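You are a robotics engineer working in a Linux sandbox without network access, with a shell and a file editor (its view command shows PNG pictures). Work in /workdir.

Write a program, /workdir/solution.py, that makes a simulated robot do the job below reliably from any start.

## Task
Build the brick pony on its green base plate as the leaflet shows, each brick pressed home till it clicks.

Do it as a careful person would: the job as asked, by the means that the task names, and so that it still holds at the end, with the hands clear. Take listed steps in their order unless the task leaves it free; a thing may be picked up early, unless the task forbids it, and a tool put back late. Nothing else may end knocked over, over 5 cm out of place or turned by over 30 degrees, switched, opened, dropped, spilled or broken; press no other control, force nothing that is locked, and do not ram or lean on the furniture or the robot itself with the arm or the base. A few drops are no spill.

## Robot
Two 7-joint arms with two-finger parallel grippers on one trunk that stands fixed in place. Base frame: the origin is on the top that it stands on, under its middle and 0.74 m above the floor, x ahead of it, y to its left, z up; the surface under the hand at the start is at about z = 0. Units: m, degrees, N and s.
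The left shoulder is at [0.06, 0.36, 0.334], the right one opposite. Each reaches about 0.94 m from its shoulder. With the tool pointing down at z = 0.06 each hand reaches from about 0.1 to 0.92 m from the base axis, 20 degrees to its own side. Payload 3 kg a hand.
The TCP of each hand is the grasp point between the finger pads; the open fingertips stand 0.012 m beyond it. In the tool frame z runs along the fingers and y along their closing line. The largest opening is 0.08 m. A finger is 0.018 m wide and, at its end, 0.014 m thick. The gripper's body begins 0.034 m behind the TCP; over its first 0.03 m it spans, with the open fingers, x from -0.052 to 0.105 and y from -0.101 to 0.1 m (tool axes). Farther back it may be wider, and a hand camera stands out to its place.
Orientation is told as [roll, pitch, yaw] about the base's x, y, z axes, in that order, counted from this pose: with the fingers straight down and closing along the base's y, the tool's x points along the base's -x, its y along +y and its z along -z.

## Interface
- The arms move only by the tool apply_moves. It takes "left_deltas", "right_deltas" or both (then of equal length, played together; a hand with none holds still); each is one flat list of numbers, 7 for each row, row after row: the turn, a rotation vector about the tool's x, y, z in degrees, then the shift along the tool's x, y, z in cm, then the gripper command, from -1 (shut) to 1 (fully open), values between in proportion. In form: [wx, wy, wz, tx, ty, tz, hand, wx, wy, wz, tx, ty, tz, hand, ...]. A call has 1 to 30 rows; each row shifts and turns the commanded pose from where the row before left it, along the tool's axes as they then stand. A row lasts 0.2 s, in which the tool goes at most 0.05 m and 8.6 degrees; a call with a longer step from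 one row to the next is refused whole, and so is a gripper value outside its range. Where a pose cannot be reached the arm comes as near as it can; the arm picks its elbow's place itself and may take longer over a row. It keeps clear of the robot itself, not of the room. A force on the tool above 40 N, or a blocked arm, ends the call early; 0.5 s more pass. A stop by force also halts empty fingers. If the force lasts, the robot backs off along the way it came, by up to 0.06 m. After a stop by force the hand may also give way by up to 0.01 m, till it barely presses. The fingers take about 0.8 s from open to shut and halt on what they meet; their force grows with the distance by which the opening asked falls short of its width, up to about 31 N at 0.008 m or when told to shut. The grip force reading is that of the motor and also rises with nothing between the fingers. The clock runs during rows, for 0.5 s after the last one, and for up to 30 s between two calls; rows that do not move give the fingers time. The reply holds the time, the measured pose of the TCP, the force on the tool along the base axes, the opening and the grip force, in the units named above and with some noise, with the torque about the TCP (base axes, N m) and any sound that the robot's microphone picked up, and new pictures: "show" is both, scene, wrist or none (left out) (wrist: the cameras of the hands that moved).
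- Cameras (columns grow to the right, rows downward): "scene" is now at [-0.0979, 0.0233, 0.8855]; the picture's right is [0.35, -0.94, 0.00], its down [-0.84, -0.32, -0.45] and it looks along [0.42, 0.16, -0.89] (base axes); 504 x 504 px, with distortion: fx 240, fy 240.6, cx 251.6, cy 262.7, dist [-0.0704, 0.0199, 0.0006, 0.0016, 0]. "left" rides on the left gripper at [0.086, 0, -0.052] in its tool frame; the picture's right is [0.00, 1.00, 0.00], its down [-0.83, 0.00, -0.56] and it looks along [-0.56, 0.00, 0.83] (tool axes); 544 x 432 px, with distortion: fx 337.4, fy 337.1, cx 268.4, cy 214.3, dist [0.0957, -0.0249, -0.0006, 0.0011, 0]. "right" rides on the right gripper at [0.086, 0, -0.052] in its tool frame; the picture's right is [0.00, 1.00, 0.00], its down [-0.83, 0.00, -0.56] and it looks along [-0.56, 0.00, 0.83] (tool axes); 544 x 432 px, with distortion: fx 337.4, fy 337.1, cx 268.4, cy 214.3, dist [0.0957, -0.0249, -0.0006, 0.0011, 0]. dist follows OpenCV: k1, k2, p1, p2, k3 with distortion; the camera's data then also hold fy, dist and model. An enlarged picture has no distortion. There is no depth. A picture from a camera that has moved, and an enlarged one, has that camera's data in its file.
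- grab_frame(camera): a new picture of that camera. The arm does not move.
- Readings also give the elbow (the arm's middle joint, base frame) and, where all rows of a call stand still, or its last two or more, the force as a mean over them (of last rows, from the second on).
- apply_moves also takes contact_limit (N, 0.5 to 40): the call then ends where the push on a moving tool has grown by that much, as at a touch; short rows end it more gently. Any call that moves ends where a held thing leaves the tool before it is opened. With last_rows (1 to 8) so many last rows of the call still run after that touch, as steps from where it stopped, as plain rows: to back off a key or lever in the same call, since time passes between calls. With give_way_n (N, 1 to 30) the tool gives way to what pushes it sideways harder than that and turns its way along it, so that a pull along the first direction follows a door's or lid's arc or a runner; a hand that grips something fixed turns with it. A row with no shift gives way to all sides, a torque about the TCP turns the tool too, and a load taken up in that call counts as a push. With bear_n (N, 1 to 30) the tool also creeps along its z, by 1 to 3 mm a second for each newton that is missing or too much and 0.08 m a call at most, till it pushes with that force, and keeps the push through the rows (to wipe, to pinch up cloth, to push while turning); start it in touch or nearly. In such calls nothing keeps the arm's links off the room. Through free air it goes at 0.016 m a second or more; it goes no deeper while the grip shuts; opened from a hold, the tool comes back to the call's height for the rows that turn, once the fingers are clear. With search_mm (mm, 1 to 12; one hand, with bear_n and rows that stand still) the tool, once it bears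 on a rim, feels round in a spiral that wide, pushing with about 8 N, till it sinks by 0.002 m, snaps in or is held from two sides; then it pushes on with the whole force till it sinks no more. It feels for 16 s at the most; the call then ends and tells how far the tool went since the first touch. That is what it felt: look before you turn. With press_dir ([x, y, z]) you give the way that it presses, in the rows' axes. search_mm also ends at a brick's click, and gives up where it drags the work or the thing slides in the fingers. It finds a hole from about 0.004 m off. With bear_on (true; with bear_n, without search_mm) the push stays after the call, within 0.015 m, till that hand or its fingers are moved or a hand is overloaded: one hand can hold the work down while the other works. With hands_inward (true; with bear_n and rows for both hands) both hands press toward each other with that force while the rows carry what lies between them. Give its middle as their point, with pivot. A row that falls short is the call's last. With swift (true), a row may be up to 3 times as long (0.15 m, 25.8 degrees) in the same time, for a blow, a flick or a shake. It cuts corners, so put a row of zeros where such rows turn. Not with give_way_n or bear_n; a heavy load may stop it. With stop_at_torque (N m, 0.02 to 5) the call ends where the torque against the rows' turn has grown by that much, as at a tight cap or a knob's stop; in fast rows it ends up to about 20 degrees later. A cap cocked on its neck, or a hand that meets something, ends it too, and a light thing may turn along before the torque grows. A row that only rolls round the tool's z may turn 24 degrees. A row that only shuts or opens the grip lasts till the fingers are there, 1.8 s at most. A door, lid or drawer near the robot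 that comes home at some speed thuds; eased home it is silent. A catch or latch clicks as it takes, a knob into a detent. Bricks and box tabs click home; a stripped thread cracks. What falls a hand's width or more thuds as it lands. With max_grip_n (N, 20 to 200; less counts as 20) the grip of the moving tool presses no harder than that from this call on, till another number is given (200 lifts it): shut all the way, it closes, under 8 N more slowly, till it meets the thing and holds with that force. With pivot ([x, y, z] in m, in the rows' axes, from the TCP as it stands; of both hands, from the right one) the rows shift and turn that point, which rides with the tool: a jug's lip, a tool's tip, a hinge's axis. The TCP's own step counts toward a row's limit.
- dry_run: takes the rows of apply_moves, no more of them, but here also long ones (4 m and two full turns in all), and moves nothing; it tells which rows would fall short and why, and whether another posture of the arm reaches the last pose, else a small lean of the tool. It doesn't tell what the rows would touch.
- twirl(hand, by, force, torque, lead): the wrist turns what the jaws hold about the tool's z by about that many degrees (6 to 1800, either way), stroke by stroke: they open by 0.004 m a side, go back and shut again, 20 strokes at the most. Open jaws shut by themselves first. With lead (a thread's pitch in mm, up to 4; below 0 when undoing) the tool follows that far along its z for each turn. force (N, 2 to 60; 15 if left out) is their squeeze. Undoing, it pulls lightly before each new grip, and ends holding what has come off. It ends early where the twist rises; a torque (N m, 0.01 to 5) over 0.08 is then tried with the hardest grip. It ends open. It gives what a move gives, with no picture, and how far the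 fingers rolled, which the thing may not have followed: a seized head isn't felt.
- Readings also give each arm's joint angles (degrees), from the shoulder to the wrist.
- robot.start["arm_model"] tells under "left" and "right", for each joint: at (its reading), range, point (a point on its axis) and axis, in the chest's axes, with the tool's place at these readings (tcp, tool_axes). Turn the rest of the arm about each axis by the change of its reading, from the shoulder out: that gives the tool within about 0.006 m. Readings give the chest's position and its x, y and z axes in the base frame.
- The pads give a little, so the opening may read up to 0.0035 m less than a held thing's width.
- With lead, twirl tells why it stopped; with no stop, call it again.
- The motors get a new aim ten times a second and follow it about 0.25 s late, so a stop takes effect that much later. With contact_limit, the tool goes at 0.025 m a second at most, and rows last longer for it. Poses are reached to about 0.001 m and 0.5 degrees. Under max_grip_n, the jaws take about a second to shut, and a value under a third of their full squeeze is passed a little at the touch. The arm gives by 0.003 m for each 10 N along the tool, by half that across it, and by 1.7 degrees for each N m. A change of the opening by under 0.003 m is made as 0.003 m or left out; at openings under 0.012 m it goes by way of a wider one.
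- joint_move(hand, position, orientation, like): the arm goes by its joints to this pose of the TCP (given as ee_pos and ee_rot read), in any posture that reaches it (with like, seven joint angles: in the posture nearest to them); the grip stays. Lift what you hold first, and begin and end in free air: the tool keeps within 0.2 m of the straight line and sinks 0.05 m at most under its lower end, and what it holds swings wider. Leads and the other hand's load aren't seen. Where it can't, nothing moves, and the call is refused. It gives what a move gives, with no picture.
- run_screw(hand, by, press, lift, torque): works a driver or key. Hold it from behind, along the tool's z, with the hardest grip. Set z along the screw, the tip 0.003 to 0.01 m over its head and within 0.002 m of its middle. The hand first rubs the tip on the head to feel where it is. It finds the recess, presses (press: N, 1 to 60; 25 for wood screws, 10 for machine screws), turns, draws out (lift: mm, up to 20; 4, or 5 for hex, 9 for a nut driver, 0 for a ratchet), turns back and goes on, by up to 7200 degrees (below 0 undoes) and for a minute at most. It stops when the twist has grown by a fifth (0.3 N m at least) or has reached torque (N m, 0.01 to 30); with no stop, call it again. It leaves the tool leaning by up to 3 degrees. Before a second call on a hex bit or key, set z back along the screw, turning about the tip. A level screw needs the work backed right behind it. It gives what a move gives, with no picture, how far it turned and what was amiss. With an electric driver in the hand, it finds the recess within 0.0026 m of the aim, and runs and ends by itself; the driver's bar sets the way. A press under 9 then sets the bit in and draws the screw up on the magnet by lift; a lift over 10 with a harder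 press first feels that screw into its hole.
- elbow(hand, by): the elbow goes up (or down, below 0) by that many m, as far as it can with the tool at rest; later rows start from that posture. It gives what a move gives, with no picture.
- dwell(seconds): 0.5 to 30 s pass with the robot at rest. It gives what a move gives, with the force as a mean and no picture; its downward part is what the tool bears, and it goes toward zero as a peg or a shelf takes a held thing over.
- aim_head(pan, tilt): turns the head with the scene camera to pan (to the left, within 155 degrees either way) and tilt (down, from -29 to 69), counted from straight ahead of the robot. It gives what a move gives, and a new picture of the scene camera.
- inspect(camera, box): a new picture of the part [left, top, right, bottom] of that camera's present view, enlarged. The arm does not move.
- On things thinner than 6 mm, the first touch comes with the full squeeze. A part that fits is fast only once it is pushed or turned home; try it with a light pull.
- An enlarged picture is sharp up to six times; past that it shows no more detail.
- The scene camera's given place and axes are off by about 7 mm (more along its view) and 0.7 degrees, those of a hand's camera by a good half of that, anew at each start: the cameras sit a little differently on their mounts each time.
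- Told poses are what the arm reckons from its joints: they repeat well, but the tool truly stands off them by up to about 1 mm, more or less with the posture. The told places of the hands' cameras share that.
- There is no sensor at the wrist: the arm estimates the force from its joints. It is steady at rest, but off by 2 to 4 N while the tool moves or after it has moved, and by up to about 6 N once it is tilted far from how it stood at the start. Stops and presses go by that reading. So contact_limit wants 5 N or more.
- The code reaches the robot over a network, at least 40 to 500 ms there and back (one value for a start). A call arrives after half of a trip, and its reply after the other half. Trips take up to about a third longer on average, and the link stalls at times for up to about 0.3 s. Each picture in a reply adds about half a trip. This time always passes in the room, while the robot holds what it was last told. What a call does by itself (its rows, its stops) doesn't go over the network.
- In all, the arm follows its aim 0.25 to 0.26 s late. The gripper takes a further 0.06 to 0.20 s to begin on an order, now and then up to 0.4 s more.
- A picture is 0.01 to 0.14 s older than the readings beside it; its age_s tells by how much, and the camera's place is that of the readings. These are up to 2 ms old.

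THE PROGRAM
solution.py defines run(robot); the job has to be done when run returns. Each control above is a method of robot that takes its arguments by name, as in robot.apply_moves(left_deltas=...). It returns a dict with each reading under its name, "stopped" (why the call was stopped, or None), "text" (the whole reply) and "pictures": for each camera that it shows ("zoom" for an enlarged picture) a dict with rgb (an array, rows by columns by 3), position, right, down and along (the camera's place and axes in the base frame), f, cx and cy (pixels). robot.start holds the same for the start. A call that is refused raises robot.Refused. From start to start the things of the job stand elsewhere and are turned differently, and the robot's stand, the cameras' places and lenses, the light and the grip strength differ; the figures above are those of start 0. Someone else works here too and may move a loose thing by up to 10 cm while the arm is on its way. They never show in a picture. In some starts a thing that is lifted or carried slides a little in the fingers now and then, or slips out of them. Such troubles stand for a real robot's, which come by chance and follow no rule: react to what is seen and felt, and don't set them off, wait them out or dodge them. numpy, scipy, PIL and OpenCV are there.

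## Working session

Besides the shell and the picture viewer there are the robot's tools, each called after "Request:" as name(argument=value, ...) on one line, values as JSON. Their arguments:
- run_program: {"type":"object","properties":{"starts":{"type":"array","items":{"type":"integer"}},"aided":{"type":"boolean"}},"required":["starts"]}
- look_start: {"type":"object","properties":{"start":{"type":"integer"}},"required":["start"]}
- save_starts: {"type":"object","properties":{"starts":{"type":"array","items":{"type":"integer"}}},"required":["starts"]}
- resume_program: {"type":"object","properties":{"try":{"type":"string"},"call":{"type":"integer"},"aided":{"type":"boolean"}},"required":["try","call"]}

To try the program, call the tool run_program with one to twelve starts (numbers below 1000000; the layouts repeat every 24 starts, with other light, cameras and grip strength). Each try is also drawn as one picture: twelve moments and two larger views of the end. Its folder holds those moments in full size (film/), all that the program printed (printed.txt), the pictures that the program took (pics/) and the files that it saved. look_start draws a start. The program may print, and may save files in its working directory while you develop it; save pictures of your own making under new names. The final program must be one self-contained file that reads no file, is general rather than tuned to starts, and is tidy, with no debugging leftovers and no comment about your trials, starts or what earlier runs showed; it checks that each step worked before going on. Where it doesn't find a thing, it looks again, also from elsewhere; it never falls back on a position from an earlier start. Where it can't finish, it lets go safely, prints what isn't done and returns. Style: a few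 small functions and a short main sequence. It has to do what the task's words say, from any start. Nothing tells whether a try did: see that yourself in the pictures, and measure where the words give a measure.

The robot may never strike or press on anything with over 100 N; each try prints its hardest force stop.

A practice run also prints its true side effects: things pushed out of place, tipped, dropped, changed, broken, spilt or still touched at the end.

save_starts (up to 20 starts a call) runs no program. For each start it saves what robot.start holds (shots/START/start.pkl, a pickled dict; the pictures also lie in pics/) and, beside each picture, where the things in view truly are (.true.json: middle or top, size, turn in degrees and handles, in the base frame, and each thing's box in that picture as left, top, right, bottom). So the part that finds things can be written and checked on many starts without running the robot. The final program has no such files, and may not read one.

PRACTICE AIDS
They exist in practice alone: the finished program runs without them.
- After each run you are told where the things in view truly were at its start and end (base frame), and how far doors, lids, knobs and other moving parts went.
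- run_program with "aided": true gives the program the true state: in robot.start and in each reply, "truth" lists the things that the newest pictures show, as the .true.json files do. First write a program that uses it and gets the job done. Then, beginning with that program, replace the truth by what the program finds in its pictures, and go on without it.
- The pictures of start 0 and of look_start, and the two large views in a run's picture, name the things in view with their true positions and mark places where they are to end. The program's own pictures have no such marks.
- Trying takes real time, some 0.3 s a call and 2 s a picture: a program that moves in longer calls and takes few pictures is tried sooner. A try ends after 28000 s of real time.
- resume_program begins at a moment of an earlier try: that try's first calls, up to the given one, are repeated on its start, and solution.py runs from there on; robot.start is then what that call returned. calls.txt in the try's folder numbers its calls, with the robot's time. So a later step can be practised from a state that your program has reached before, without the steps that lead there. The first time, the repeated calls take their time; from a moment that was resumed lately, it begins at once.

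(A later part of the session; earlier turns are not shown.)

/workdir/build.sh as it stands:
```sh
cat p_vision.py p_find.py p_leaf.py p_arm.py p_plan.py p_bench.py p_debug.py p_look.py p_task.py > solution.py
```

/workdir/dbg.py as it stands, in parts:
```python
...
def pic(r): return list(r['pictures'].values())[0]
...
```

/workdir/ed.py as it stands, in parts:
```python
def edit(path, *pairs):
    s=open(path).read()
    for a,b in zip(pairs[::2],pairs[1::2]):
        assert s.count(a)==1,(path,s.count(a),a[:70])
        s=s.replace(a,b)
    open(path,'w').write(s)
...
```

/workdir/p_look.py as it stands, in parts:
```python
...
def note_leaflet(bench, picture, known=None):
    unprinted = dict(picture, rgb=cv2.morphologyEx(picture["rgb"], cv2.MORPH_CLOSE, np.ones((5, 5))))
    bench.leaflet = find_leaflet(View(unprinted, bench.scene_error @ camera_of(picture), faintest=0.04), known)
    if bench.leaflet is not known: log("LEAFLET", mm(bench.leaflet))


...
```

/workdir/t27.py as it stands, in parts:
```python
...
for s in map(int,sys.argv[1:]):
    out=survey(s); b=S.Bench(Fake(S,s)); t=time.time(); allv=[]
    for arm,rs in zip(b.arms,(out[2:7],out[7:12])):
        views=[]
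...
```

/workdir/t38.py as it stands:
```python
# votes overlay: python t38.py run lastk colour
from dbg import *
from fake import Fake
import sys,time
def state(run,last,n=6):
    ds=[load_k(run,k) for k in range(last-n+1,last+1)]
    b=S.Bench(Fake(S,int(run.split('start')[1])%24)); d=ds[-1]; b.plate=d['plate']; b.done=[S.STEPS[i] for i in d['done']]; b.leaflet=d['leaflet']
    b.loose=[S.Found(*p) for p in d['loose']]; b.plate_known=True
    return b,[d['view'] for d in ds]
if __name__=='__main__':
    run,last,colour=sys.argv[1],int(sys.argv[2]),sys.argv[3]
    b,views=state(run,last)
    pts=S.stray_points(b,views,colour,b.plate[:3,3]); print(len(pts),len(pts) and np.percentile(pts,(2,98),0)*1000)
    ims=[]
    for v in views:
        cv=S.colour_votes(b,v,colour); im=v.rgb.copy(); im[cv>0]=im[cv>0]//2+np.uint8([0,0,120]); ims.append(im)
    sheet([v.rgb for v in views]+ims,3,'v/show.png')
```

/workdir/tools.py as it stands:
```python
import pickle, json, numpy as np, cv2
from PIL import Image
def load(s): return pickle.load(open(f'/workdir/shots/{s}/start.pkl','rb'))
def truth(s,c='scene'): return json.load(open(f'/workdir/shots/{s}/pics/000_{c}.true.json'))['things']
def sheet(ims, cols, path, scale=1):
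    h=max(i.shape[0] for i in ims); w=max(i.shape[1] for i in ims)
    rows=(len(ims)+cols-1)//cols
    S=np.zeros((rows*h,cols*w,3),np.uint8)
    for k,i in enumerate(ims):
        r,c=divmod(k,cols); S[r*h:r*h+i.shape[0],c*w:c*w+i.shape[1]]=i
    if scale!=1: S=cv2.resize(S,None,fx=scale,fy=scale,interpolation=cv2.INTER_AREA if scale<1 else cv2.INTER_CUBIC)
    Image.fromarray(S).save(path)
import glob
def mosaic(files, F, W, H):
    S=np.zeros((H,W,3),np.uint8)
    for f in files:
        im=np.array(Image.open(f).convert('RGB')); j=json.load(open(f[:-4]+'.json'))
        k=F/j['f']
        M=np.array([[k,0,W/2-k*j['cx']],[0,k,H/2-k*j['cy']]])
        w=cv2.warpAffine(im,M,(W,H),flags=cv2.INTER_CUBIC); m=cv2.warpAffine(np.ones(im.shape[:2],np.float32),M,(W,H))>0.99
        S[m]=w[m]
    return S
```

```bash
cd /workdir && cat p_task.py
```

```text
# ---------------------------------------------------------------- taking and setting down

# Hold is the pose of the hand from the piece; held is the pose of the piece in the hand, once the jaws have squared it.
Take = namedtuple("Take", "cost arm piece pose hold held joints opening")
# How far a hand may lean, and how far it then grips towards a piece's end.
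GRIPS = [(0, 0), (15, 0), (28, 0), (38, 0), (-28, 0), (-28, -0.5), *itertools.product((46, 51, 56), (0, 0.5, 1))]


def grip_height(shape):
    return 0.018 if SHAPES[shape].height == BRICK else 0.0126


def lowest(lean):
    """How far a leaning hand reaches below its grasp point."""
    return -apply(pose(pitch=lean), [(-0.009, 0, -0.012), (0.009, 0, -0.012), (0.053, 0, 0.045), (-0.11, 0, 0.054)])[:, 2].min()


def holds(step):
    """The poses of the hand, from the piece, in which its fingers find room where the piece goes."""
    yaws = {"peg": (90, 270), "round": range(0, 360, 30)}.get(step.shape, (0, 180))
    return np.array([pose((step.hold, 0, grip_height(step.shape)), yaw) for yaw in yaws])


def width(shape, hold):
    return np.ptp(apply(inv(hold), MODELS[shape].points)[:, 1])


def penalty(bench, arm, hand):
    """The cost of a pose of the hand that has led to trouble before, or that has the wrist behind the robot's post."""
    behind = 30 * max(0, -backed(hand, 0.2)[0, 3]) + 10 * (backed(hand, 0.2)[0, 3] < 0 > arm.sign * hand[1, 3])
    return behind + 10 * sum(other is arm and abs(hand - tried).max() < 0.03 for other, tried in bench.failed)


def direct_takes(bench, step, piece, things):
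    """The ways to take a piece so that the same grip can press it into its place."""
    takes, opening = [], width(step.shape, holds(step)[0]) + 0.012
    for arm in bench.arms if piece.rest == 0 else ():
        puts = bench.plate @ step.slot @ holds(step)
        put, put_joints = bench.reach(arm, puts, back=(0.035, 0))
        ways = [(T, i) for T in alike(piece) for i in np.flatnonzero(put > 0)]
        if ways:
            hands = np.array([T @ holds(step)[i] for T, i in ways])
            for (T, i), hand, slack, joints in zip(ways, hands, *bench.reach(arm, hands, things, opening)):
                if slack > 0.003 and not penalty(bench, arm, hand):
                    cost = norm(joints - put_joints[i]) + 0.5 * norm(joints - arm.joints) + 2 * arm.parked
                    cost += penalty(bench, arm, puts[i]) - 400 * min(slack, put[i], 0.01)
                    takes.append(Take(cost, arm, piece, T, holds(step)[i], inv(holds(step)[i]), joints, opening))
    return takes


def uprightness(shape, T):
    """1 for a piece that stands. The longest one cannot be gripped by its ends, and gets off its side only by way of an end."""
    return round(T[2, 2] - 0.6 * abs(T[2, 1]) * (shape == "2x6"), 1)


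def release(piece):
    """The pose of the hand in which to let go of a held piece over the origin: one that has tumbled is tipped towards upright."""
    rest = RESTS[piece.shape][piece.rest].pose
    up = (rest @ inv(piece.pose))[2]
    now, turn = np.degrees(np.arctan2(-up[0], up[2])), 78 if abs(uprightness(piece.shape, rest)) < 0.5 else 90
    leans = [now] + [lean for lean in (now + turn, now - turn) if -35 < lean < 64]
    lean = max(leans, key=lambda lean: uprightness(piece.shape, pose(pitch=lean) @ piece.pose))
    points = apply(pose(pitch=lean) @ piece.pose, MODELS[piece.shape].points)
    return pose(np.r_[-points.mean(0)[:2], max(lowest(lean), -points[:, 2].min())], 0, lean)


def loose_holds(piece):
    """The ways to grip a piece at all (leaning, askew or by its end), each as cost, hold and held."""
    shape, (rest, model, _) = SHAPES[piece.shape], RESTS[piece.shape][piece.rest]
    top, slope = model.points[:, 2].max(), shape.form == "slope" and piece.rest == 0
    for (lean, end), yaw in itertools.product(GRIPS, range(0, 360, 15)):
        period = 180 if slope or (shape.form == "round" and piece.rest > 1) else 90
        askew = 0 if shape.form == "round" and piece.rest < 2 else (yaw + period / 2) % period - period / 2
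        height = max(lowest(lean) + 0.0006, top - 0.012 if piece.rest else grip_height(piece.shape))
        if abs(askew) <= 30 and (height < 0.016 or top > 0.012):
            along = end * (0.015 if np.ptp(apply(pose(yaw=askew - yaw), model.points)[:, 0]) > 0.028 else 0.004)
            hold, square = (inv(rest) @ pose((-0.004 * slope, 0, height), turn) @ pose((along, 0, 0), 0, lean) for turn in (yaw, yaw - askew))
            left = release(replace(piece, pose=inv(square))) @ inv(square)
            if room(placed(hold[None], HAND), [solid(piece.shape, np.eye(4))])[0] > 0.001:
                fall = apply(left, MODELS[piece.shape].points)[:, 2].min()
                yield abs(lean) / 15 + abs(askew) / 10 + abs(end) + 200 * fall - 12 * uprightness(piece.shape, left), hold, inv(square)


def loose_takes(bench, piece, things):
    takes, ways = [], defaultdict(list)
    for cost, hold, held in loose_holds(piece):
        ways[round(width(piece.shape, hold) + 0.014, 2)].append((cost, hold, held))
    for (opening, some), arm in itertools.product(ways.items(), bench.arms):
        hands = np.array([piece.pose @ hold for _, hold, _ in some])
        for (cost, hold, held), hand, slack, joints in zip(some, hands, *bench.reach(arm, hands, things, opening)):
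            if slack > 0 and opening <= 0.08:
                cost += penalty(bench, arm, hand) - 400 * min(slack, 0.01)
                takes.append(Take(cost, arm, piece, piece.pose, hold, held, joints, opening))
    return takes


def best(takes):
    return min(takes, key=lambda take: take.cost)


def colour_of(view, shape, T):
    """The colour of a piece, among those that its shape comes in. Glare can make any of them look white."""
    seen = colour_map(view)[outline(view, shape, T) & ~blind_parts(view)]
    shares = {colour: np.mean(seen == colour) / (4 if colour == "white" else 1) for colour in KINDS if shape in KINDS[colour]}
    log("colours", {k: round(float(v), 2) for k, v in shares.items()})
    return max(shares, key=shares.get)


def approach(bench, take):
    log("pick", take.piece.colour, take.piece.shape, take.piece.rest, take.arm.side, mm(take.pose @ take.hold), "hold", mm(take.hold))
    bench.failed.append((take.arm, take.pose @ take.hold))
    take.arm.opening = take.opening
    bench.travel(take.arm, backed(take.pose @ take.hold), take.joints)


def seize(bench, take):
    """Come down on a piece, the last bit gently, then grip it and lift it."""
    arm, hand = take.arm, take.piece.pose @ take.hold
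    arm.move(*(backed(hand, distance) for distance in (0.03, 0.004, 0.002, 0)), contact_limit=12)
    arm.grip(0)
    log("grip", arm.gap, mm(inv(hand) @ arm.pose), arm.force)
    bench.loose = [other for other in bench.loose if other is not take.piece]
    if not 0.003 < arm.gap < take.opening - 0.005:
        raise Trouble(f"the fingers missed the {take.piece.colour} piece")
    arm.load = replace(take.piece, pose=pose((inv(arm.pose) @ hand)[:3, 3] * [1, 0, 1]) @ take.held)
    bench.failed.pop()
    arm.move(backed(arm.pose), stride=0.02)


def pick(bench, take):
    _, arm, piece, T, hold, *_ = take
    approach(bench, take)
    view, (rest, model, yaws) = arm.look(), RESTS[piece.shape][piece.rest]
    T, shown = track(view, model, [T @ inv(rest)], 0.012, range(-9, 10, 3) if len(yaws) > 1 else (0,))
    log("piece", T is not None and mm(rest @ inv(take.pose) @ T), "%.2f" % shown)
    if shown < (0.48 if piece.rest else 0.58):
        bench.loose.remove(piece)
        raise Trouble(f"the {piece.colour} piece is not where it was")
    colour, piece.pose, piece.colour = piece.colour, T @ rest, colour_of(view, piece.shape, T @ rest)
    if colour != piece.colour or not arm.can_follow([piece.pose @ hold]):
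        raise Trouble(f"the {piece.colour} piece has to be taken another way")
    seize(bench, take)


def free_spots(bench, things):
    """Places on the table, the roomiest first."""
    spots = np.array([(x, y, 0.01) for x in np.arange(0.18, 0.47, 0.02) for y in np.arange(-0.34, 0.35, 0.02)])
    free = room(np.c_[spots, np.zeros(len(spots))][:, None], things + bench.upright + FIXTURES)
    order = np.argsort(0.1 * norm(spots - [0.33, 0, 0], axis=1) - np.minimum(free, 0.07))
    return spots[order[free[order] > 0.035]] * [1, 1, 0]


def parking_for(bench, arm, piece, things):
    """Where the hand can put down a held piece, if possible so that it can go straight to its place from there."""
    step = next(step for step in STEPS[len(bench.done):] + STEPS if kind(step) == kind(piece))
    spots = free_spots(bench, things)
    for some, margin in ((spots[:120:2], 0.006), (spots, 0.002)):
        hands = np.array([pose(spot, arm.bearing(spot) + turn) for spot in some for turn in (0, 35, -35, 70, -70)]) @ release(piece)
        slack, joints = bench.reach(arm, hands, things, width(piece.shape, inv(piece.pose)) + 0.016)
        good = [i for i in np.flatnonzero(slack > margin) if not penalty(bench, arm, hands[i])
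                and room(corners(piece.shape, hands[i] @ piece.pose)[None], things)[0] > 0.012 + margin]
        if good:
            i = next((i for i in good[:60] if direct_takes(bench, step, replace(piece, pose=hands[i] @ piece.pose), things)), good[0])
            return hands[i], joints[i]
    raise Trouble("there is no room to set a piece down")


def set_down(bench, arm, avoid=()):
    piece = arm.load
    hand, joints = parking_for(bench, arm, piece, bench.things(steps=STEPS) + list(avoid))
    log("set down", mm(hand), "piece", mm(hand @ piece.pose))
    bench.failed.append((arm, hand))
    bench.travel(arm, backed(hand), joints)
    arm.send(arm.rows([hand]) + [STILL], contact_limit=12)
    short = norm((arm.pose - hand)[:3, 3])
    if short > 0.025:
        raise Trouble("the piece did not come down on the table")
    bench.failed.pop()
    arm.load = None
    arm.grip(arm.gap + 0.012)
    arm.move(backed(arm.pose), stride=0.02)
    if piece.score and not piece.rest and short < 0.004:
        return bench.loose.append(replace(piece, pose=level(hand @ piece.pose)))
    find_strays(bench, hand[:3, 3])
    if kind(piece) in missing(bench):
        raise Trouble(f"the {piece.colour} piece is not where it was set down")


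def relay(bench, pieces, avoid=()):
    """Bring one of these pieces to a free spot from where it can be taken properly, or first a neighbour in the way."""
    near = sorted(bench.loose, key=lambda other: norm((other.pose - pieces[0].pose)[:3, 3]))
    for group in (pieces, near[1:2], near[2:3]):
        takes = [take for piece in group for take in loose_takes(bench, piece, bench.things(piece))]
        if takes:
            take = best(takes)
            pick(bench, take)
            return set_down(bench, take.arm, avoid)
    raise Trouble(f"the {pieces[0].colour} piece is out of reach")


def stray_takes(bench, colour, shape, points):
    """The ways to grip a piece of which only the room that it takes up is known, with nothing else between the fingers."""
    things, middle = bench.things(), np.median(points[:, 2])
    ways = [(lean, rise) for lean in (0, 15, -15, 28, -28, 46) for rise in np.arange(-0.002, 0.013, 0.002) if middle + rise > lowest(lean)]
    for yaw, arm in itertools.product(range(0, 360, 15), bench.arms if ways else ()):
        low, high = np.percentile(apply(pose(yaw=-yaw), points), (2, 98), 0)
        piece = Found(colour, shape, pose(yaw=yaw) @ pose(np.r_[(low + high)[:2] / 2, low[2]]), 0)
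        grips = np.array([pose((0, 0, middle - low[2] + rise), 0, lean) for lean, rise in ways])
        for opening in high[1] - low[1] + np.array([0.02, 0.012]):
            slack, joints = bench.reach(arm, piece.pose @ grips, things, opening)
            slack = np.minimum(slack, room(placed(piece.pose @ grips, fingers(0)), things))
            for (lean, rise), hold, spare, posture in zip(ways, grips, slack, joints):
                if spare > 0 and opening <= 0.08:
                    cost = 600 * (high[1] - low[1] + rise) - 200 * (opening + min(spare, 0.004)) + abs(lean) / 15
                    yield Take(cost + penalty(bench, arm, piece.pose @ hold), arm, piece, piece.pose, hold, inv(hold), posture, opening)


def fish_out(bench, centre):
    """Find a missing piece that lies askew or on top of something near that point, and put it on the table."""
    views = list(looks_round(bench, centre, 0.17 + bench.height())) if missing(bench) else []
    for colour, shape in missing(bench) if len(views) > 1 else ():
        points = stray_points(bench, views, colour, centre)
        takes = list(stray_takes(bench, colour, shape, points)) if len(points) > 50 else []
        log("fish", colour, shape, len(views), len(points), len(points) and np.percentile(points, (2, 98), 0).ravel() * 1000, len(takes))
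        if takes:
            take = best(takes)
            approach(bench, take)
            take.arm.look()  #DBG
            seize(bench, take)
            take.arm.look()  #DBG
            return set_down(bench, take.arm)


# ---------------------------------------------------------------- making room

def workable(bench, plate):
    """For each arm and each step still to do, whether that arm can press the piece home with the plate there."""
    puts = [plate @ step.slot @ holds(step) for step in STEPS[len(bench.done):]]
    firsts = np.cumsum([0] + [len(each) for each in puts[:-1]])
    return np.array([np.maximum.reduceat(bench.reach(arm, np.concatenate(puts), back=(0.035, 0))[0], firsts) > 0.005
                     for arm in bench.arms])


def pushes(bench, shift, things):
    """The ways in which a hand can press on the bare plate and slide it by that much, as (cost, arm, pose, posture)."""
    ways = list(itertools.product((0, 15, 28, 38, 46), range(0, 360, 20), (0, -0.03, 0.03)))
    hands = np.array([bench.plate @ pose((x, 0, FLAT + STUD_H + lowest(lean) + 0.002), yaw, lean) for lean, yaw, x in ways])
    for arm in bench.arms:
        slack, joints = bench.reach(arm, hands, things)
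        for part in (0.2, 0.4, 0.6, 0.8, 1):
            good = slack > 0.003
            if good.any():
                there, posture = bench.reach(arm, pose(part * shift) @ hands[good], things)
                slack[good] = np.where(abs(posture - joints[good])[:, 6] < 2, np.minimum(slack[good], there), -1)
        for (lean, _, x), hand, posture, gap in zip(ways, hands, joints, slack):
            if gap > 0.003:
                yield lean / 15 + 30 * abs(x) + penalty(bench, arm, hand) - 200 * min(gap, 0.015), arm, hand, posture


def bear(arm, rows, force):
    """Follow these rows while pushing straight down with that force."""
    arm.send(rows, bear_n=force, press_dir=(-arm.pose[2, :3] * TO_TOOL).tolist())


def slide_plate(bench, arm, hand, joints, shift):
    log("slide", arm.side, mm(hand), shift)
    bench.failed.append((arm, hand))
    arm.opening = 0.04
    bench.travel(arm, backed(hand), joints)
    arm.move(hand)
    bear(arm, [STILL] * 5, 10)
    start, bench.plate_known = arm.pose, False
    log("bearing", mm(start), arm.force)
    bear(arm, arm.rows([pose(shift) @ start], 0.01), 10)
    log("slid", mm(arm.pose), arm.force)
    bench.plate = pose((arm.pose - start)[:3, 3] * [1, 1, 0]) @ bench.plate
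    arm.shift(np.array([0, 0, 0.02]))
    find_plate(bench, hand[:3, 3], bench.arms)


def place_plate(bench):
    """If the plate lies where some piece cannot be pressed home, clear a lane and slide it out. True once it lies well."""
    if workable(bench, bench.plate).any(0).all():
        return True
    lanes = []
    for x, y in itertools.product(np.arange(0.2, 0.43, 0.03), np.arange(-0.24, 0.25, 0.03)):
        shift = np.r_[x, y, 0] - bench.plate[:3, 3]
        path = np.array([pose(part * shift) @ bench.plate for part in np.linspace(0, 1, 16)])
        gaps = room(placed(path, corners("base", np.eye(4))), FIXTURES + bench.upright)
        if gaps.min() > min(0.01, gaps[0] - 0.002):
            lane = [solid("base", T) for T in path[1:]]
            blocking = [piece for piece in bench.loose if room(corners(piece.shape, piece.pose)[None], lane)[0] < 0.012]
            lanes.append((len(blocking) + 10 * norm(shift), shift, lane, blocking))
    for _, shift, lane, blocking in sorted(lanes, key=lambda each: each[0]):
        if workable(bench, pose(shift) @ bench.plate).all():
            ways = list(pushes(bench, shift, [solid(piece.shape, piece.pose) for piece in bench.loose if piece not in blocking]))
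            if ways and blocking:
                log("lane", shift, [(p.colour, p.shape) for p in blocking])
                return relay(bench, blocking, lane)
            if ways:
                return slide_plate(bench, *min(ways, key=lambda way: way[0])[1:], shift)
    raise Trouble("the plate cannot be brought within reach")


def clear_round_plate(bench):
    """Move a piece that the growing pony would shut in. True once there is none."""
    for piece in bench.loose:
        before = max((i for i, step in enumerate(STEPS) if kind(step) == kind(piece)), default=0)
        if before and norm((piece.pose - bench.plate)[:3, 3]) < 0.2:
            later = bench.things(piece, STEPS[:before])
            if not direct_takes(bench, STEPS[before], piece, later) and not loose_takes(bench, piece, later):
                if loose_takes(bench, piece, bench.things(piece)):
                    return relay(bench, [piece])
    return True


# ---------------------------------------------------------------- building

IN_HAND = np.array([1, 1, 1, 0.005, 0.005, 0.03])
SWUNG = np.array([1, 1, 1, 0.005, 0.1, 0.03])
ON_PONY = np.array([1, 1, 1e-4, 0.002, 0.002, 0.003])
# Where to aim, in turn, round the measured seat (hand axes).
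AIMS = 0.0006 * np.array([(0, 0, 0), (0, 0, 0), (0, 1, 0), (0, -1, 0), (1, 0, 0), (-1, 0, 0), (0, 0, 0)])


def sight_held(arm, view):
    """Measure the held piece, which may have slid or swung in the fingers."""
    model, turns = MODELS[arm.load.shape], (0,) if arm.load.shape == "peg" else range(-4, 5, 2)
    slid, swung = ([arm.pose @ pose((0, 0, -0.002 * down), 0, swing) @ arm.load.pose
                    for swing in swings for down in (0, 1, -1, 2, 3, 4)] for swings in ((0,), (5, -5, 12, -12)))
    T, shown = track(view, model, slid, 0.003, turns, IN_HAND)
    if shown < 0.66:
        other, better = track(view, model, swung, 0.004, turns, SWUNG if abs(arm.load.pose[0, 0]) > 0.7 else SWUNG[[0, 1, 2, 4, 3, 5]])
        log("swung?", other is not None and mm(inv(arm.pose) @ other @ inv(arm.load.pose)), "%.2f %.2f" % (better, shown))
        T, shown = (other, better) if better > shown + 0.1 else (T, shown)
    log("held", T is not None and mm(inv(arm.pose) @ T @ inv(arm.load.pose)), "%.2f" % shown)
    if shown < (0.4 if arm.load.shape == "peg" else 0.5):
        raise Trouble("the piece has slid too far in the fingers")
    arm.load.pose = inv(arm.pose) @ T


def sight_seat(bench, arm, view, step, lifts=(0,)):
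    """The pose that the held piece is to take, from the bricks round its place, and whether the pony hangs from it."""
    pony, held = bench.pony(), MODELS[arm.load.shape].solids @ inv(arm.pose @ arm.load.pose)
    plate, shown = track(view, pony, [raised(bench.plate, lift) for lift in lifts], 0.005, (-1, 0, 1), NEARLY_FLAT, held)
    if shown < 0.55:
        log("plate", plate is not None and mm(inv(bench.plate) @ plate), "%.2f" % shown)
        bench.plate_known = False
        raise Trouble("the pony is not where it was")
    near = moved(pony, inv(step.slot))
    seat, close = track(view, part_of(near, norm(near.points, axis=1) < 0.045), [plate @ step.slot], 0.003, (0,), ON_PONY, held)
    log("plate", mm(inv(bench.plate) @ plate), "%.2f" % shown, "near", seat is not None and mm(inv(plate @ step.slot) @ seat)[[0, 1, 5]], "%.2f" % close)
    seat, bench.plate = seat if close > 0.5 else plate @ step.slot, level(plate)
    hangs = len(lifts) > 1 and seat[2, 3] - step.slot[2, 3] > 0.0025
    return bench.plate @ step.slot if hangs else seat, hangs


def line_up(arm, goal):
    """Bring the held piece as near to a pose as the arm's finest steps allow; gives what remains."""
    for tries_left in (3, 2, 1, 0):
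        piece = arm.pose @ arm.load.pose
        miss, turn = (goal - piece)[:3, 3], yaw_of(inv(piece) @ goal) * (arm.load.shape != "peg")
        if not tries_left or abs(miss).max() < 0.0006 and abs(turn) < 0.35:
            log("  miss", 3 - tries_left, miss * 1000, "%.2f" % turn, mm(inv(goal) @ piece)[3:5], arm.force)
            return miss
        arm.shift(miss.round(3), round(2 * turn) / 2)


def press(bench, arm, seat, limit):
    """Set the held piece on its studs and push, with that force at most, till it clicks. Gives how high it then stands."""
    miss = line_up(arm, raised(seat, STUD_H + 0.002))
    push, at_rest = np.r_[(miss[:2] / 0.7).round(3), -0.004], arm.force[2]
    for _ in range(16):
        stopped = arm.shift(push)["stopped"]
        height = (inv(seat) @ arm.pose @ arm.load.pose)[2, 3]
        spare = min(limit + at_rest + 4 * (height < 0.0018), 35) - arm.force[2]
        log("  push", mm(inv(seat) @ arm.pose @ arm.load.pose), arm.force)
        if stopped or spare < 0 or height < -0.003 or bench.unclicked() < 0 and height < 0.0015:
            break
        push = np.array([0, 0, -0.002 if spare > 8 else -0.001])
    return height


def aside(step, distance):
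    """A shift of a step's piece, away from the piece before it."""
    towards = inv(step.slot) @ STEPS[STEPS.index(step) - 1].slot
    return pose(-distance * np.sign(towards[:3, 3].round(3)) * [1, 1, 0] * (abs(towards[2, 3]) < 0.001))


def seat_piece(bench, arm, step):
    """Try round the step's place, a little harder each time, till the held piece has clicked or sticks there."""
    view, clicks = arm.look(), bench.sounds["click"]
    sight_held(arm, view)
    seat, _ = sight_seat(bench, arm, view, step)
    way = [raised(seat @ aside(step, 0.002), height) for height in (0.028, STUD_H + 0.003)]
    for attempt in range(len(AIMS) + 1):
        arm.move(*np.array([raised(seat, STUD_H + 0.003)] if attempt else way) @ inv(arm.load.pose))
        seat, hangs = sight_seat(bench, arm, arm.look(), step, (0, 0.003, 0.006) if attempt else (0,))
        if hangs:
            return press(bench, arm, seat, step.force + 8)
        if attempt < len(AIMS):
            height = press(bench, arm, pose(arm.pose[:3, :3] @ AIMS[attempt]) @ seat, step.force * 1.04 ** attempt)
            if height < 0.0015 and bench.sounds["click"] > clicks:
                return
            arm.shift(np.array([0, 0, max(0, arm.force[2] - 2) * 0.0003]))
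            if abs(height - STUD_H) < 0.0012:
                sight = (arm.camera - arm.load.pose)[:3, 3]
                arm.load.pose = pose(sight * (STUD_H - height) / sight[2]) @ arm.load.pose
    raise Trouble("the piece did not click")


def mount(bench, arm, step):
    bench.failed.append((arm, bench.plate @ step.slot @ inv(arm.load.pose)))
    bench.travel(arm, raised(bench.plate @ step.slot @ aside(step, 0.002), 0.032) @ inv(arm.load.pose))
    seat_piece(bench, arm, step)
    bench.failed.pop()
    bench.done.append(step)
    arm.load = None
    arm.shift(np.array([0, 0, max(0, arm.force[2] - 4) * 0.0003]))
    log("seen", bench.unclicked(), arm.force)
    arm.grip(arm.gap + 0.01)
    arm.move(raised(arm.pose, 0.04), stride=0.02)


def build(bench, step):
    """Fetch a step's piece and press it home, or bring it nearer if that needs another grip. True once it is on."""
    if step in bench.done:
        return True
    log("=== step", len(bench.done), step.colour, step.shape)
    pieces = [piece for piece in bench.loose if kind(piece) == kind(step)]
    if not pieces:
        raise Trouble(f"no {step.colour} {step.shape} is to be seen")
    note_leaflet(bench, scene_picture(bench), bench.leaflet)
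    pieces = sorted(pieces, key=lambda piece: piece.score)[surplus(bench)[kind(step)]:]
    pieces = [piece for piece in pieces if piece.score > 0.4 * pieces[-1].score]
    takes = [take for piece in pieces for take in direct_takes(bench, step, piece, bench.things(piece))]
    if not takes:
        return relay(bench, pieces)
    take = best(takes)
    pick(bench, take)
    mount(bench, take.arm, step)
    return True


def press_again(bench, step):
    """Press with shut fingers on whatever stands over a step's piece."""
    spot = apply(step.slot, (step.hold, 0, 0))
    points = bench.pony().points
    top = points[(abs(points - spot)[:, :2] < (0.009, 0.014)).all(1), 2].max() + 0.005
    hands = np.array([bench.plate @ pose((*spot[:2], top + lowest(lean)), yaw, lean) for lean in (0, -12, 12) for yaw in (0, 180)])
    ways = [(i // 2 + 2 * arm.parked + penalty(bench, arm, hands[i]), arm, hands[i], joints) for arm in bench.arms
            for i, (slack, joints) in enumerate(zip(*bench.reach(arm, hands, bench.things(), 0, (0.03, 0)))) if slack > 0]
    log("again", STEPS.index(step), len(ways), bench.unclicked())
    if ways:
        _, arm, hand, joints = min(ways, key=lambda way: way[0])
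        arm.opening = 0
        bench.travel(arm, backed(hand, 0.03), joints)
        arm.move(hand)
        bear(arm, [STILL] * 10, min(step.force, 30))
        log("borne", mm(inv(hand) @ arm.pose), arm.force, bench.unclicked())
        arm.shift(np.array([0, 0, 0.015]))
        arm.move(raised(hand, 0.035))


def mend(bench):
    """If a joint has been heard to pop, press on the last piece and on each leg till it clicks again."""
    for step in bench.done[-1:] + [leg for leg in LEGS if leg in bench.done]:
        if bench.unclicked() > 0:
            press_again(bench, step)
    return True


def check_pony(bench):
    mend(bench)
    if bench.unclicked() > 0:
        print("Not done: a joint has not clicked")
    if not any(note_plate(bench, view) for view in itertools.islice(close_looks(bench, bench.plate[:3, 3], 0.26), 2)):
        print("Not done: the pony does not look as the leaflet shows it")
    return True


def recover(bench):
    """Back off, put down what is still held, and find what has gone missing."""
    arm = min(bench.arms, key=lambda arm: arm.parked)
    near = arm.pose[:3, 3]
    arm.send([STILL] * 3)
    if not arm.load:
        arm.grip(arm.gap + 0.012)
    arm.send(arm.rows([backed(arm.pose, 0.04 * (near[2] < 0.22))], 0.02) + [STILL])
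    arm.look()  #DBG
    if arm.load and not bench.plate_known:
        find_plate(bench, near, [arm])
    if arm.load:
        set_down(bench, arm)
    if bench.plate is not None:
        find_strays(bench, near)
        find_plate(bench, near, bench.arms)
        fish_out(bench, bench.plate[:3, 3])
        find_pieces(bench, far_looks(bench, near, bench.arms))
        fish_out(bench, near * [1, 1, 0])


def persist(bench, job, *arguments):
    """Go on with a job till it is done, recovering from what goes wrong on the way."""
    trouble, troubles = None, 0
    for _ in range(20):
        try:
            if trouble:
                recover(bench)
            if job(bench, *arguments):
                return
            trouble = None
        except (Trouble, bench.robot.Refused) as error:
            log("TROUBLE", error)
            trouble, troubles = error, troubles + 1
            if troubles == 5: raise  #DBG
            if troubles == 8:
                raise
    raise Trouble("the pieces could not be brought into a good position")


def run(robot):
    bench = Bench(robot)
    BENCH.append(bench)  #DBG
    try:
        persist(bench, survey)
        persist(bench, place_plate)
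        persist(bench, clear_round_plate)
        for step in STEPS:
            persist(bench, build, step)
            persist(bench, mend)
        persist(bench, check_pony)
    except (Trouble, robot.Refused) as trouble:
        print(f"Not done: the last {len(STEPS) - len(bench.done)} pieces, because {trouble}")
    for arm in bench.arms:
        with contextlib.suppress(Trouble, robot.Refused):
            if arm.load:
                set_down(bench, arm)
            if not arm.parked:
                bench.park(arm)
    print("done", len(bench.done), bench.unclicked(), "." * 1200)  #DBG
```

```bash
cd /workdir && cat dbg.py fake.py ed.py t43.py; ls runs | tr '\n' ' '; ls runs/009_start1 runs/025_start37 | head -30; df -h . | tail -1; nproc; free -g
```

```text
from tools import *
import cv2, numpy as np
def draw(view, items, scale=2, crop=None):
    im=cv2.resize(view.rgb,None,fx=scale,fy=scale,interpolation=cv2.INTER_CUBIC)
    for it in items:
        at=it[0]; col=it[1] if len(it)>1 else (255,0,0)
        for p in (at+0.5)*scale-0.5:
            if np.abs(p).max()<1e4: cv2.circle(im,(int(p[0]*16),int(p[1]*16)),14,col,-1,cv2.LINE_AA,4)
        if len(it)>2 and len(at): cv2.putText(im,it[2],tuple(int(x) for x in (at.min(0))*scale),0,0.45,(255,255,0),1)
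    if crop is not None: im=im[crop[1]*scale:crop[3]*scale,crop[0]*scale:crop[2]*scale]
    return im
def survey(s): return pickle.load(open(f'/workdir/runs/{"009" if s<12 else "010"}_start{s}/out.pkl','rb'))
def pic(r): return list(r['pictures'].values())[0]
import glob, solution as S
def load_k(run,k):
    d=pickle.load(open(f'/workdir/runs/{run}/k{k:03d}.pkl','rb'))
    if 'pose' in d:
        parts=[S.prism(np.array([0,sign*(d['gap']/2+y),z]),0.0105,half,height)@S.inv(d['pose']) for sign in (-1,1) for y,z,half,height in ((0.0075,-0.013,0.0075,0.022),(0.018,0.005,0.012,0.035))]
        d['view']=S.View(d['picture'],d['pose']@d['camera'] if 'camera' in d else S.camera_of(d['picture'])@d['mount_error'],parts)
    d['pony']=S.joined([S.MODELS['base']]+[S.moved(S.MODELS[S.STEPS[i].shape],S.STEPS[i].slot) for i in d['done']])
    return d
def seen_ks(run):
    import re
    return [int(m) for m in re.findall(r'\[(\d+) \d+\] seen',open(f'/workdir/runs/{run}/printed.txt').read())]
"""A kinematic stand-in for the robot, for checking the planner offline."""
import numpy as np
from tools import load
class Fake:
    class Refused(Exception): pass
    def __init__(s,S,n):
        s.S=S; s.start=load(n); s.state=dict(s.start); s.ch={k:S.Chain(s.start,k) for k in ('left','right')}
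    def set(s,k,H,q):
        S=s.S; q=q*[1,1,0.85,1,1,1,1]; q,m=s.ch[k].solve(H[None],q[None]); H=s.ch[k].forward(q)[0][0]
        s.state[k+'_ee_pos']=H[:3,3]; s.state[k+'_ee_rot']=S.Rotation.from_matrix(H[:3,:3]).as_euler('xyz',degrees=True); s.state[k+'_joint angles']=np.degrees(q[0])
    def apply_moves(s,**kw):
        S=s.S; k='left' if 'left_deltas' in kw else 'right'; H=S.pose(s.state[k+'_ee_pos'],*s.state[k+'_ee_rot'][::-1])
        for r in np.reshape(kw[k+'_deltas'],(-1,7)):
            assert np.linalg.norm(r[:3])<8.6 and np.linalg.norm(r[3:6])<5,r
            H=H@S.nudge(np.r_[r[3:6]/100*S.TO_TOOL,np.radians(r[:3])*S.TO_TOOL]); s.set(k,H,np.radians(s.state[k+'_joint angles'])); s.state['t']+=0.2
        s.state[k+'_finger_gap']=(r[6]+1)*0.04; s.state['t']+=0.5
        return dict(s.state)
    def dry_run(s,**kw):
        assert len(list(kw.values())[0])<=210; return {'text':'ok'}
    def elbow(s,hand,by):
        H=s.S.pose(s.state[hand+'_ee_pos'],*s.state[hand+'_ee_rot'][::-1])
        for _ in range(8): s.set(hand,H,np.radians(s.state[hand+'_joint angles']))
        return dict(s.state)
def edit(path, *pairs):
    s=open(path).read()
    for a,b in zip(pairs[::2],pairs[1::2]):
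        assert s.count(a)==1,(path,s.count(a),a[:70])
        s=s.replace(a,b)
    open(path,'w').write(s)
def between(path, start, end, new):
    s=open(path).read(); i=s.index(start); j=s.index(end,i) if end else len(s)
    open(path,'w').write(s[:i]+new+s[j:])
from t38 import *
np.set_printoptions(precision=1,suppress=True,linewidth=200)
import glob
runs=sorted(r.split('/')[1] for r in glob.glob('runs/02[0234]_start*'))
middle=S.pose((0.3,0,0))
def shown(v,T): return S.support(v,S.visible(v,S.LEAFLET,T),T).sum()/len(S.LEAFLET.points)
for run in runs[int(sys.argv[1])::2]:
    p=load_k(run,1)['picture']
    for k in range(12,40):
        d=pickle.load(open(f'runs/{run}/k{k:03d}.pkl','rb'))
        if 'pose' not in d: break
    parts=[('base',d['plate'])]+[(q[1],q[2]) for q in d['loose']]
    spread=S.joined([S.moved(S.MODELS[s],S.inv(middle)@T) for s,T in parts]); t=time.time()
    v=S.View(p,S.camera_of(p))
    T0=S.search(v,spread,middle,0.032,np.arange(-1.5,2,0.5),step=0.002); s0=S.support(v,S.visible(v,spread,T0),T0).mean()
    T,s=S.track(v,spread,[S.raised(middle,z) for z in (0,-0.012,0.012,-0.024,0.024)],0.032,np.arange(-1.5,2,0.5),np.array([1,1,0.02,0.02,0.02,1]))
    out=[]
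    u=dict(p,rgb=cv2.morphologyEx(p['rgb'],cv2.MORPH_CLOSE,np.ones((5,5))))
    for E,f in ((np.eye(4),0),(np.eye(4),0.04),(middle@S.inv(T0),0.04),(middle@S.inv(T),0.04)):
        w=S.View(u,E@S.camera_of(p),faintest=f); L=S.find_leaflet(w); out.append('%s %.2f'%(S.mm(L)[[0,1,5]],shown(w,L)))
    print(run,'%.2f %.2f'%(s0,s),S.mm(S.inv(middle)@T),'|',' | '.join(out),'%.0fs'%(time.time()-t),flush=True)
003_start1 004_start1 005_start1 006_start0 006_start18 006_start2 006_start7 007_start1 008_start0 009_start0 009_start1 009_start10 009_start11 009_start2 009_start3 009_start4 009_start5 009_start6 009_start7 009_start8 009_start9 010_start12 010_start13 010_start14 010_start15 010_start16 010_start17 010_start18 010_start19 010_start20 010_start21 010_start22 010_start23 011_start1 012_start1 013_start1 014_start1 015_start1 016_start22 017_start22 018_start12 018_start17 018_start22 019_start0 019_start12 019_start17 019_start19 019_start22 019_start3 020_start0 020_start12 020_start17 020_start19 020_start22 020_start3 021_start12 022_start19 022_start22 022_start9 023_start25 023_start26 023_start27 023_start28 023_start29 023_start30 023_start31 023_start32 024_start33 024_start37 025_start33 025_start37 025_start38 025_start44 runs/009_start1:
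calls.txt
film.png
out.pkl
printed.txt
solution.py

runs/025_start37:
calls.txt
film.png
k001.pkl
k002.pkl
k003.pkl
k004.pkl
k005.pkl
k006.pkl
k007.pkl
k008.pkl
k009.pkl
k010.pkl
k011.pkl
k012.pkl
k013.pkl
k014.pkl
k015.pkl
k016.pkl
k017.pkl
k018.pkl
k019.pkl
k020.pkl
/dev/vda        252G  4.7G   77G   6% /
2
               total        used        free      shared  buff/cache   available
Mem:               3           0           2           0           0           3
Swap:              0           0           0
```

```bash
cd /workdir && export OMP_NUM_THREADS=1 && python - <<'E'
from ed import *
edit('t27.py', "t=time.time(); allv=[]\n", "t=time.time(); allv=[]; S.note_leaflet(b,pic(out[1]))\n")
E
sh build.sh
(python t27.py 0 1 2 3 4 5 6 7 8 9 10 11 > a.txt 2>&1 &) ; python t27.py 12 13 14 15 16 17 18 19 20 21 22 23 > b.txt 2>&1; sleep 20; cat a.txt b.txt
```

```text
0 plate True missing [] extra [] minscore 12 20s
1 plate True missing [('white', '2x2')] extra [] minscore 16 17s
2 plate True missing [('brown', '2x2'), ('blue', '2x2')] extra [('white', '2x2', array([   60,   138]), 27)] minscore 14 18s
3 plate True missing [] extra [] minscore 13 18s
4 plate True missing [('white', 'slope')] extra [] minscore 19 17s
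5 plate True missing [] extra [] minscore 4 18s
6 plate True missing [] extra [] minscore 15 18s
7 plate True missing [] extra [] minscore 10 18s
8 plate True missing [] extra [] minscore 15 22s
9 plate True missing [] extra [] minscore 12 16s
10 plate True missing [] extra [] minscore 8 20s
11 plate True missing [] extra [] minscore 8 18s
12 plate True missing [('pink', 'slope')] extra [] minscore 9 20s
13 plate True missing [('brown', '2x2')] extra [] minscore 13 19s
14 plate True missing [] extra [('white', 'peg', array([  330,   639]), 4)] minscore 4 22s
15 plate True missing [] extra [] minscore 17 22s
16 plate True missing [] extra [] minscore 7 19s
17 plate True missing [] extra [] minscore 11 18s
18 plate True missing [] extra [] minscore 16 20s
19 plate True missing [('yellow', 'tile')] extra [] minscore 13 20s
20 plate True missing [] extra [] minscore 17 18s
21 plate True missing [('brown', '2x2')] extra [] minscore 14 20s
22 plate True missing [] extra [] minscore 18 17s
23 plate True missing [('orange', 'round')] extra [] minscore 4 16s
```

```bash
cd /workdir && export OMP_NUM_THREADS=1 && sed 's/^ims=\[\]/ims=[]; S.backdrop=lambda b,v: np.zeros(v.rgb.shape[:2],bool)/' t27.py > t46.py
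(python t46.py 1 2 4 12 > a.txt 2>&1 &) ; python t46.py 13 19 21 23 > b.txt 2>&1; sleep 10; cat a.txt b.txt
```

```text
1 plate True missing [('white', '2x2')] extra [] minscore 16 19s
2 plate True missing [('brown', '2x2'), ('blue', '2x2')] extra [('white', '2x2', array([   60,   138]), 27)] minscore 14 22s
4 plate True missing [('white', 'slope')] extra [] minscore 19 19s
12 plate True missing [('pink', 'slope')] extra [] minscore 9 25s
13 plate True missing [('brown', '2x2')] extra [] minscore 13 20s
19 plate True missing [('yellow', 'tile')] extra [] minscore 13 21s
21 plate True missing [('brown', '2x2')] extra [] minscore 14 19s
23 plate True missing [('orange', 'round')] extra [] minscore 4 17s
```

```bash
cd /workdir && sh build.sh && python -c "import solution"
```

```text
(no output)
```

Request:
run_program(starts=[34,35,36,39,41,42,45,48])

```text
start 34: the program ran to its end; ended at 1293 s after 720 calls; force stops 0; side effects: none; picture: runs/026_start34/film.png
truly, at the start (base frame, m): green base plate middle [0.396, -0.26, 0.005], turned 55.0 degrees; orange round brick middle [0.251, 0.272, 0.012], turned -93.0 degrees; red round brick middle [0.273, -0.043, 0.012], turned -13.0 degrees; brown two-by-two brick middle [0.387, 0.004, 0.012], turned 23.0 degrees; brown two-by-two brick middle [0.44, 0.242, 0.012], turned 51.0 degrees; white two-by-two brick middle [0.135, 0.057, 0.012], turned 78.0 degrees; white two-by-six brick middle [0.232, 0.017, 0.012], turned 170.0 degrees; white two-by-three brick middle [0.326, 0.213, 0.012], turned 26.0 degrees; blue two-by-two brick middle [0.312, -0.12, 0.012], turned -24.0 degrees; white two-by-two brick middle [0.392, 0.407, 0.012], turned 142.0 degrees; pink two-by-two sloped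 brick middle [0.319, 0.088, 0.012], turned 175.0 degrees; yellow two-by-two building tile middle [0.2, 0.125, 0.003], turned 21.0 degrees; white two-by-two brick middle [0.195, 0.191, 0.012], turned -36.0 degrees; white two-by-three brick middle [0.322, 0.337, 0.012], turned -78.0 degrees; pink two-by-two sloped brick middle [0.48, 0.143, 0.012], turned 51.0 degrees; white one-by-two brick middle [0.252, 0.388, 0.012], turned 111.0 degrees
truly, at the end (base frame, m): green base plate middle [0.415, -0.154, 0.005], turned 55.0 degrees; orange round brick middle [0.478, -0.12, 0.018], turned -35.0 degrees; red round brick middle [0.353, -0.188, 0.018], turned -35.0 degrees; brown two-by-two brick middle [0.397, -0.18, 0.018], turned 55.0 degrees; brown two-by-two brick middle [0.434, -0.128, 0.018], turned 55.0 degrees; white two-by-two brick middle [0.434, -0.128, 0.076], turned -35.0 degrees; white two-by-two brick middle [0.434, -0.128, 0.095], turned -125.0 degrees; white two-by-six brick middle [0.416, -0.154, 0.057], turned -125.0 degrees; white two-by-three brick middle [0.393, -0.187, 0.076], turned 55.0 degrees; blue two-by-two brick middle [0.416, -0.154, 0.076], turned -35.0 degrees; white two-by-two brick middle [0.434, -0.128, 0.037], turned 55.0 degrees; pink two-by-two sloped brick middle [0.425, -0.141, 0.134], turned -125.0 degrees; yellow two-by-two building tile middle [0.416, -0.154, 0.086], turned -35.0 degrees; white two-by-two brick middle [0.397, -0.18, 0.037], turned -125.0 degrees; white two-by-three brick middle [0.439, -0.121, 0.114], turned -125.0 degrees; pink two-by-two sloped brick middle [0.379, -0.207, 0.095], turned -125.0 degrees
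 0.38  0.42  0.43  0.01] 0.80 near [ 0.05 -0.07 -0.03] 0.80
[116 1251] plate [ 0.17 -0.17  0.53  0.37  0.41  0.05] 0.81 near [ 0.06 -0.14 -0.06] 0.81
[116 1255]   miss 3 [ 0.21 -0.54  0.17] -0.00 [ 0.19 -0.04] [-2.1  0.8 -0.1]
[116 1256]   push [-0.92 -0.75  4.03  0.09 -0.04  0.07] [-2.2  1.5  4.9]
[116 1257]   push [-1.05 -1.09  4.03  0.09 -0.04  0.07] [-2.8  2.4  7.3]
[116 1258]   push [-0.99 -1.17  4.03  0.09 -0.04  0.07] [-3.2  1.3  9.1]
[117 1260] plate [-0.02 -0.2   0.61  0.37  0.44 -0.06] 0.81 near [ 0.07 -0.13 -0.04] 0.81
[117 1263]   miss 1 [-0.18  0.13 -0.23] -0.00 [ 0.19 -0.08] [-0.1 -0.1  1.1]
[117 1264]   push [-0.01 -0.57  2.94  0.19 -0.08  0.1 ] [0.4 0.7 2.9]
[117 1265]   push [-0.13 -0.41  2.43  0.19 -0.08  0.1 ] [-0.6  1.8  4.9]
[117 1266]   push [ 0.06 -0.66  1.54  0.19 -0.08  0.1 ] [-0.6  2.4  4.7]
[117 1267] told ['heard: click']
[117 1267]   push [-0.05 -0.51 -0.17  0.19 -0.08  0.1 ] [-1.9  1.8  5.1]
[117 1268] seen 0 [-2.1  1.9  5.2]
[117 1275] elbow 0.011 [32.  39.3 33.3] [39.1 37.  22.8] [55.39 35.    0.01] [0.57 0.18 0.26] 1.1
[118 1275] plate seen [ 414.58 -155.39    0.9     0.39    0.78   54.41] 0.7662632357471443 0.44039314280042646
[118 1293] elbow 0.023 [-38.5 -43.5 -30.1] [-57.7 -38.4 -14.7] [-75.14 -37.33   0.01] [-0.07 -0.12 -0.  ] 1.4
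done 20 0 ................................................................................................................................................................................................................................................................................................................................................................................................................................................................................................................................................................................................................................................................................................................................................................................................................................................................................................................................................................................................................................................................................................................................................................................................................................................

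start 35: the program ran to its end; ended at 1246 s after 629 calls; force stops 0; side effects: none; picture: runs/026_start35/film.png
truly, at the start (base frame, m): green base plate middle [0.188, 0.164, 0.005], turned 22.0 degrees; orange round brick middle [0.271, -0.103, 0.012], turned 169.0 degrees; red round brick middle [0.492, 0.255, 0.012], turned 77.0 degrees; brown two-by-two brick middle [0.344, 0.183, 0.012], turned 90.0 degrees; brown two-by-two brick middle [0.356, 0.092, 0.012], turned -172.0 degrees; white two-by-two brick middle [0.207, -0.448, 0.012], turned -92.0 degrees; white two-by-two brick middle [0.218, -0.184, 0.012], turned 116.0 degrees; white two-by-six brick middle [0.422, -0.409, 0.012], turned -11.0 degrees; white two-by-three brick middle [0.412, 0.019, 0.012], turned 59.0 degrees; blue two-by-two brick middle [0.347, -0.285, 0.012], turned -122.0 degrees; white two-by-two brick middle [0.329, 0.359, 0.012], turned -57.0 degrees; pink two-by-two sloped brick middle [0.248, 0.45, 0.012], turned -38.0 degrees; yellow two-by-two building tile middle [0.22, -0.258, 0.003], turned 53.0 degrees; white two-by-two brick middle [0.214, 0.351, 0.012], turned 134.0 degrees; white two-by-three brick middle [0.11, -0.04, 0.012], turned 84.0 degrees; pink two-by-two sloped brick middle [0.476, 0.48, 0.012], turned -155.0 degrees
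truly, at the end (base frame, m): green base plate middle [0.232, 0.002, 0.005], turned 22.0 degrees; orange round brick middle [0.303, -0.004, 0.018], turned -158.0 degrees; red round brick middle [0.16, 0.007, 0.018], turned 112.0 degrees; brown two-by-two brick middle [0.262, 0.014, 0.018], turned 112.0 degrees; brown two-by-two brick middle [0.202, -0.01, 0.018], turned -158.0 degrees; white two-by-two brick middle [0.262, 0.013, 0.076], turned -68.0 degrees; white two-by-two brick middle [0.202, -0.01, 0.037], turned 112.0 degrees; white two-by-six brick middle [0.232, 0.001, 0.057], turned 22.0 degrees; white two-by-three brick middle [0.195, -0.014, 0.076], turned 22.0 degrees; blue two-by-two brick middle [0.232, 0.001, 0.076], turned -158.0 degrees; white two-by-two brick middle [0.262, 0.013, 0.037], turned -68.0 degrees; pink two-by-two sloped brick middle [0.247, 0.007, 0.133], turned -158.0 degrees; yellow two-by-two building tile middle [0.232, 0.001, 0.087], turned 22.0 degrees; white two-by-two brick middle [0.262, 0.013, 0.095], turned -158.0 degrees; white two-by-three brick middle [0.269, 0.016, 0.114], turned 22.0 degrees; pink two-by-two sloped brick middle [0.173, -0.023, 0.095], turned -158.0 degrees
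eg
[102 1172] pick white peg 0 right [317.28 -54.96  18.     0.     0.    89.63] hold [ 0.  0. 18.  0.  0. 90.]
[102 1185] elbow 0.044 [-28.1 -48.8 -37.6] [-60.2 -38.4 -12.8] [-75.21 -37.33  -0.  ] [ 0.03 -0.1  -0.1 ] 1.7
[103 1196] piece [ 1.95  0.87  0.    0.    0.   -1.49] 0.68
[103 1196] colours {'white': 0.22}
[103 1201] grip 0.0147 [-0.11  0.23  0.6   0.1  -0.   -0.04] [ 0.65 -2.49  2.22]
[104 1207] held [ 0.26 -0.22  0.21 -0.04  0.03 -0.  ] 0.70
[104 1207] plate [ 1.19 -0.07  0.24  0.37 -0.14  0.44] 0.76 near [ 0.01 -0.03 -0.01] 0.76
[105 1211] plate [-0.01 -0.01  0.43  0.29 -0.15 -0.06] 0.78 near [ 0.03 -0.05 -0.08] 0.78
[105 1215]   miss 2 [-0.21 -0.06  0.04] -0.00 [-0.25 -0.14] [ 1.4 -1.3  2.6]
[105 1216]   push [ 0.24 -0.23  2.46 -0.25 -0.14  0.27] [ 1.6 -1.5  3.4]
[105 1217]   push [ 0.24 -0.23  2.46 -0.25 -0.14  0.27] [ 1.3 -2.1  5.1]
[105 1219]   push [ 0.43  0.23  1.76 -0.25 -0.14  0.17] [ 1.6 -2.2  5.6]
[105 1220] told ['heard: click']
[105 1220]   push [ 0.48  0.09 -0.04 -0.25 -0.14  0.17] [ 1.  -3.1  6.4]
[105 1221] seen 0 [ 1.3 -2.9  5.2]
[106 1228] plate seen [233.06   1.25   0.66   0.05  -0.13  21.8 ] 0.7041838207406268 0.45621661899380717
[106 1246] elbow 0.009 [-51.3 -40.  -20.1] [-57.8 -38.7 -14.8] [-75.2  -37.36   0.  ] [ 0.19 -0.05 -0.2 ] 1.3
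done 20 0 ................................................................................................................................................................................................................................................................................................................................................................................................................................................................................................................................................................................................................................................................................................................................................................................................................................................................................................................................................................................................................................................................................................................................................................................................................................................

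start 36: the program ran to its end; ended at 1410 s after 772 calls; force stops 0; side effects: none; picture: runs/026_start36/film.png
truly, at the start (base frame, m): green base plate middle [0.214, 0.324, 0.005], turned -100.0 degrees; orange round brick middle [0.168, 0.11, 0.012], turned -65.0 degrees; red round brick middle [0.366, 0.166, 0.012], turned -22.0 degrees; brown two-by-two brick middle [0.312, 0.346, 0.012], turned 21.0 degrees; brown two-by-two brick middle [0.329, 0.405, 0.012], turned 95.0 degrees; white two-by-two brick middle [0.332, -0.171, 0.012], turned 56.0 degrees; white two-by-two brick middle [0.171, -0.018, 0.012], turned 10.0 degrees; white two-by-six brick middle [0.095, -0.184, 0.012], turned 84.0 degrees; white two-by-three brick middle [0.43, 0.338, 0.012], turned -62.0 degrees; blue two-by-two brick middle [0.276, 0.202, 0.012], turned -72.0 degrees; pink two-by-two sloped brick middle [0.479, 0.44, 0.012], turned 121.0 degrees; yellow two-by-two building tile middle [0.112, -0.061, 0.003], turned -40.0 degrees; white two-by-two brick middle [0.35, 0.482, 0.012], turned -45.0 degrees; white two-by-three brick middle [0.356, 0.583, 0.012], turned -142.0 degrees; pink two-by-two sloped brick middle [0.286, 0.566, 0.012], turned 166.0 degrees; white two-by-two sloped brick middle [0.277, 0.007, 0.012], turned -54.0 degrees
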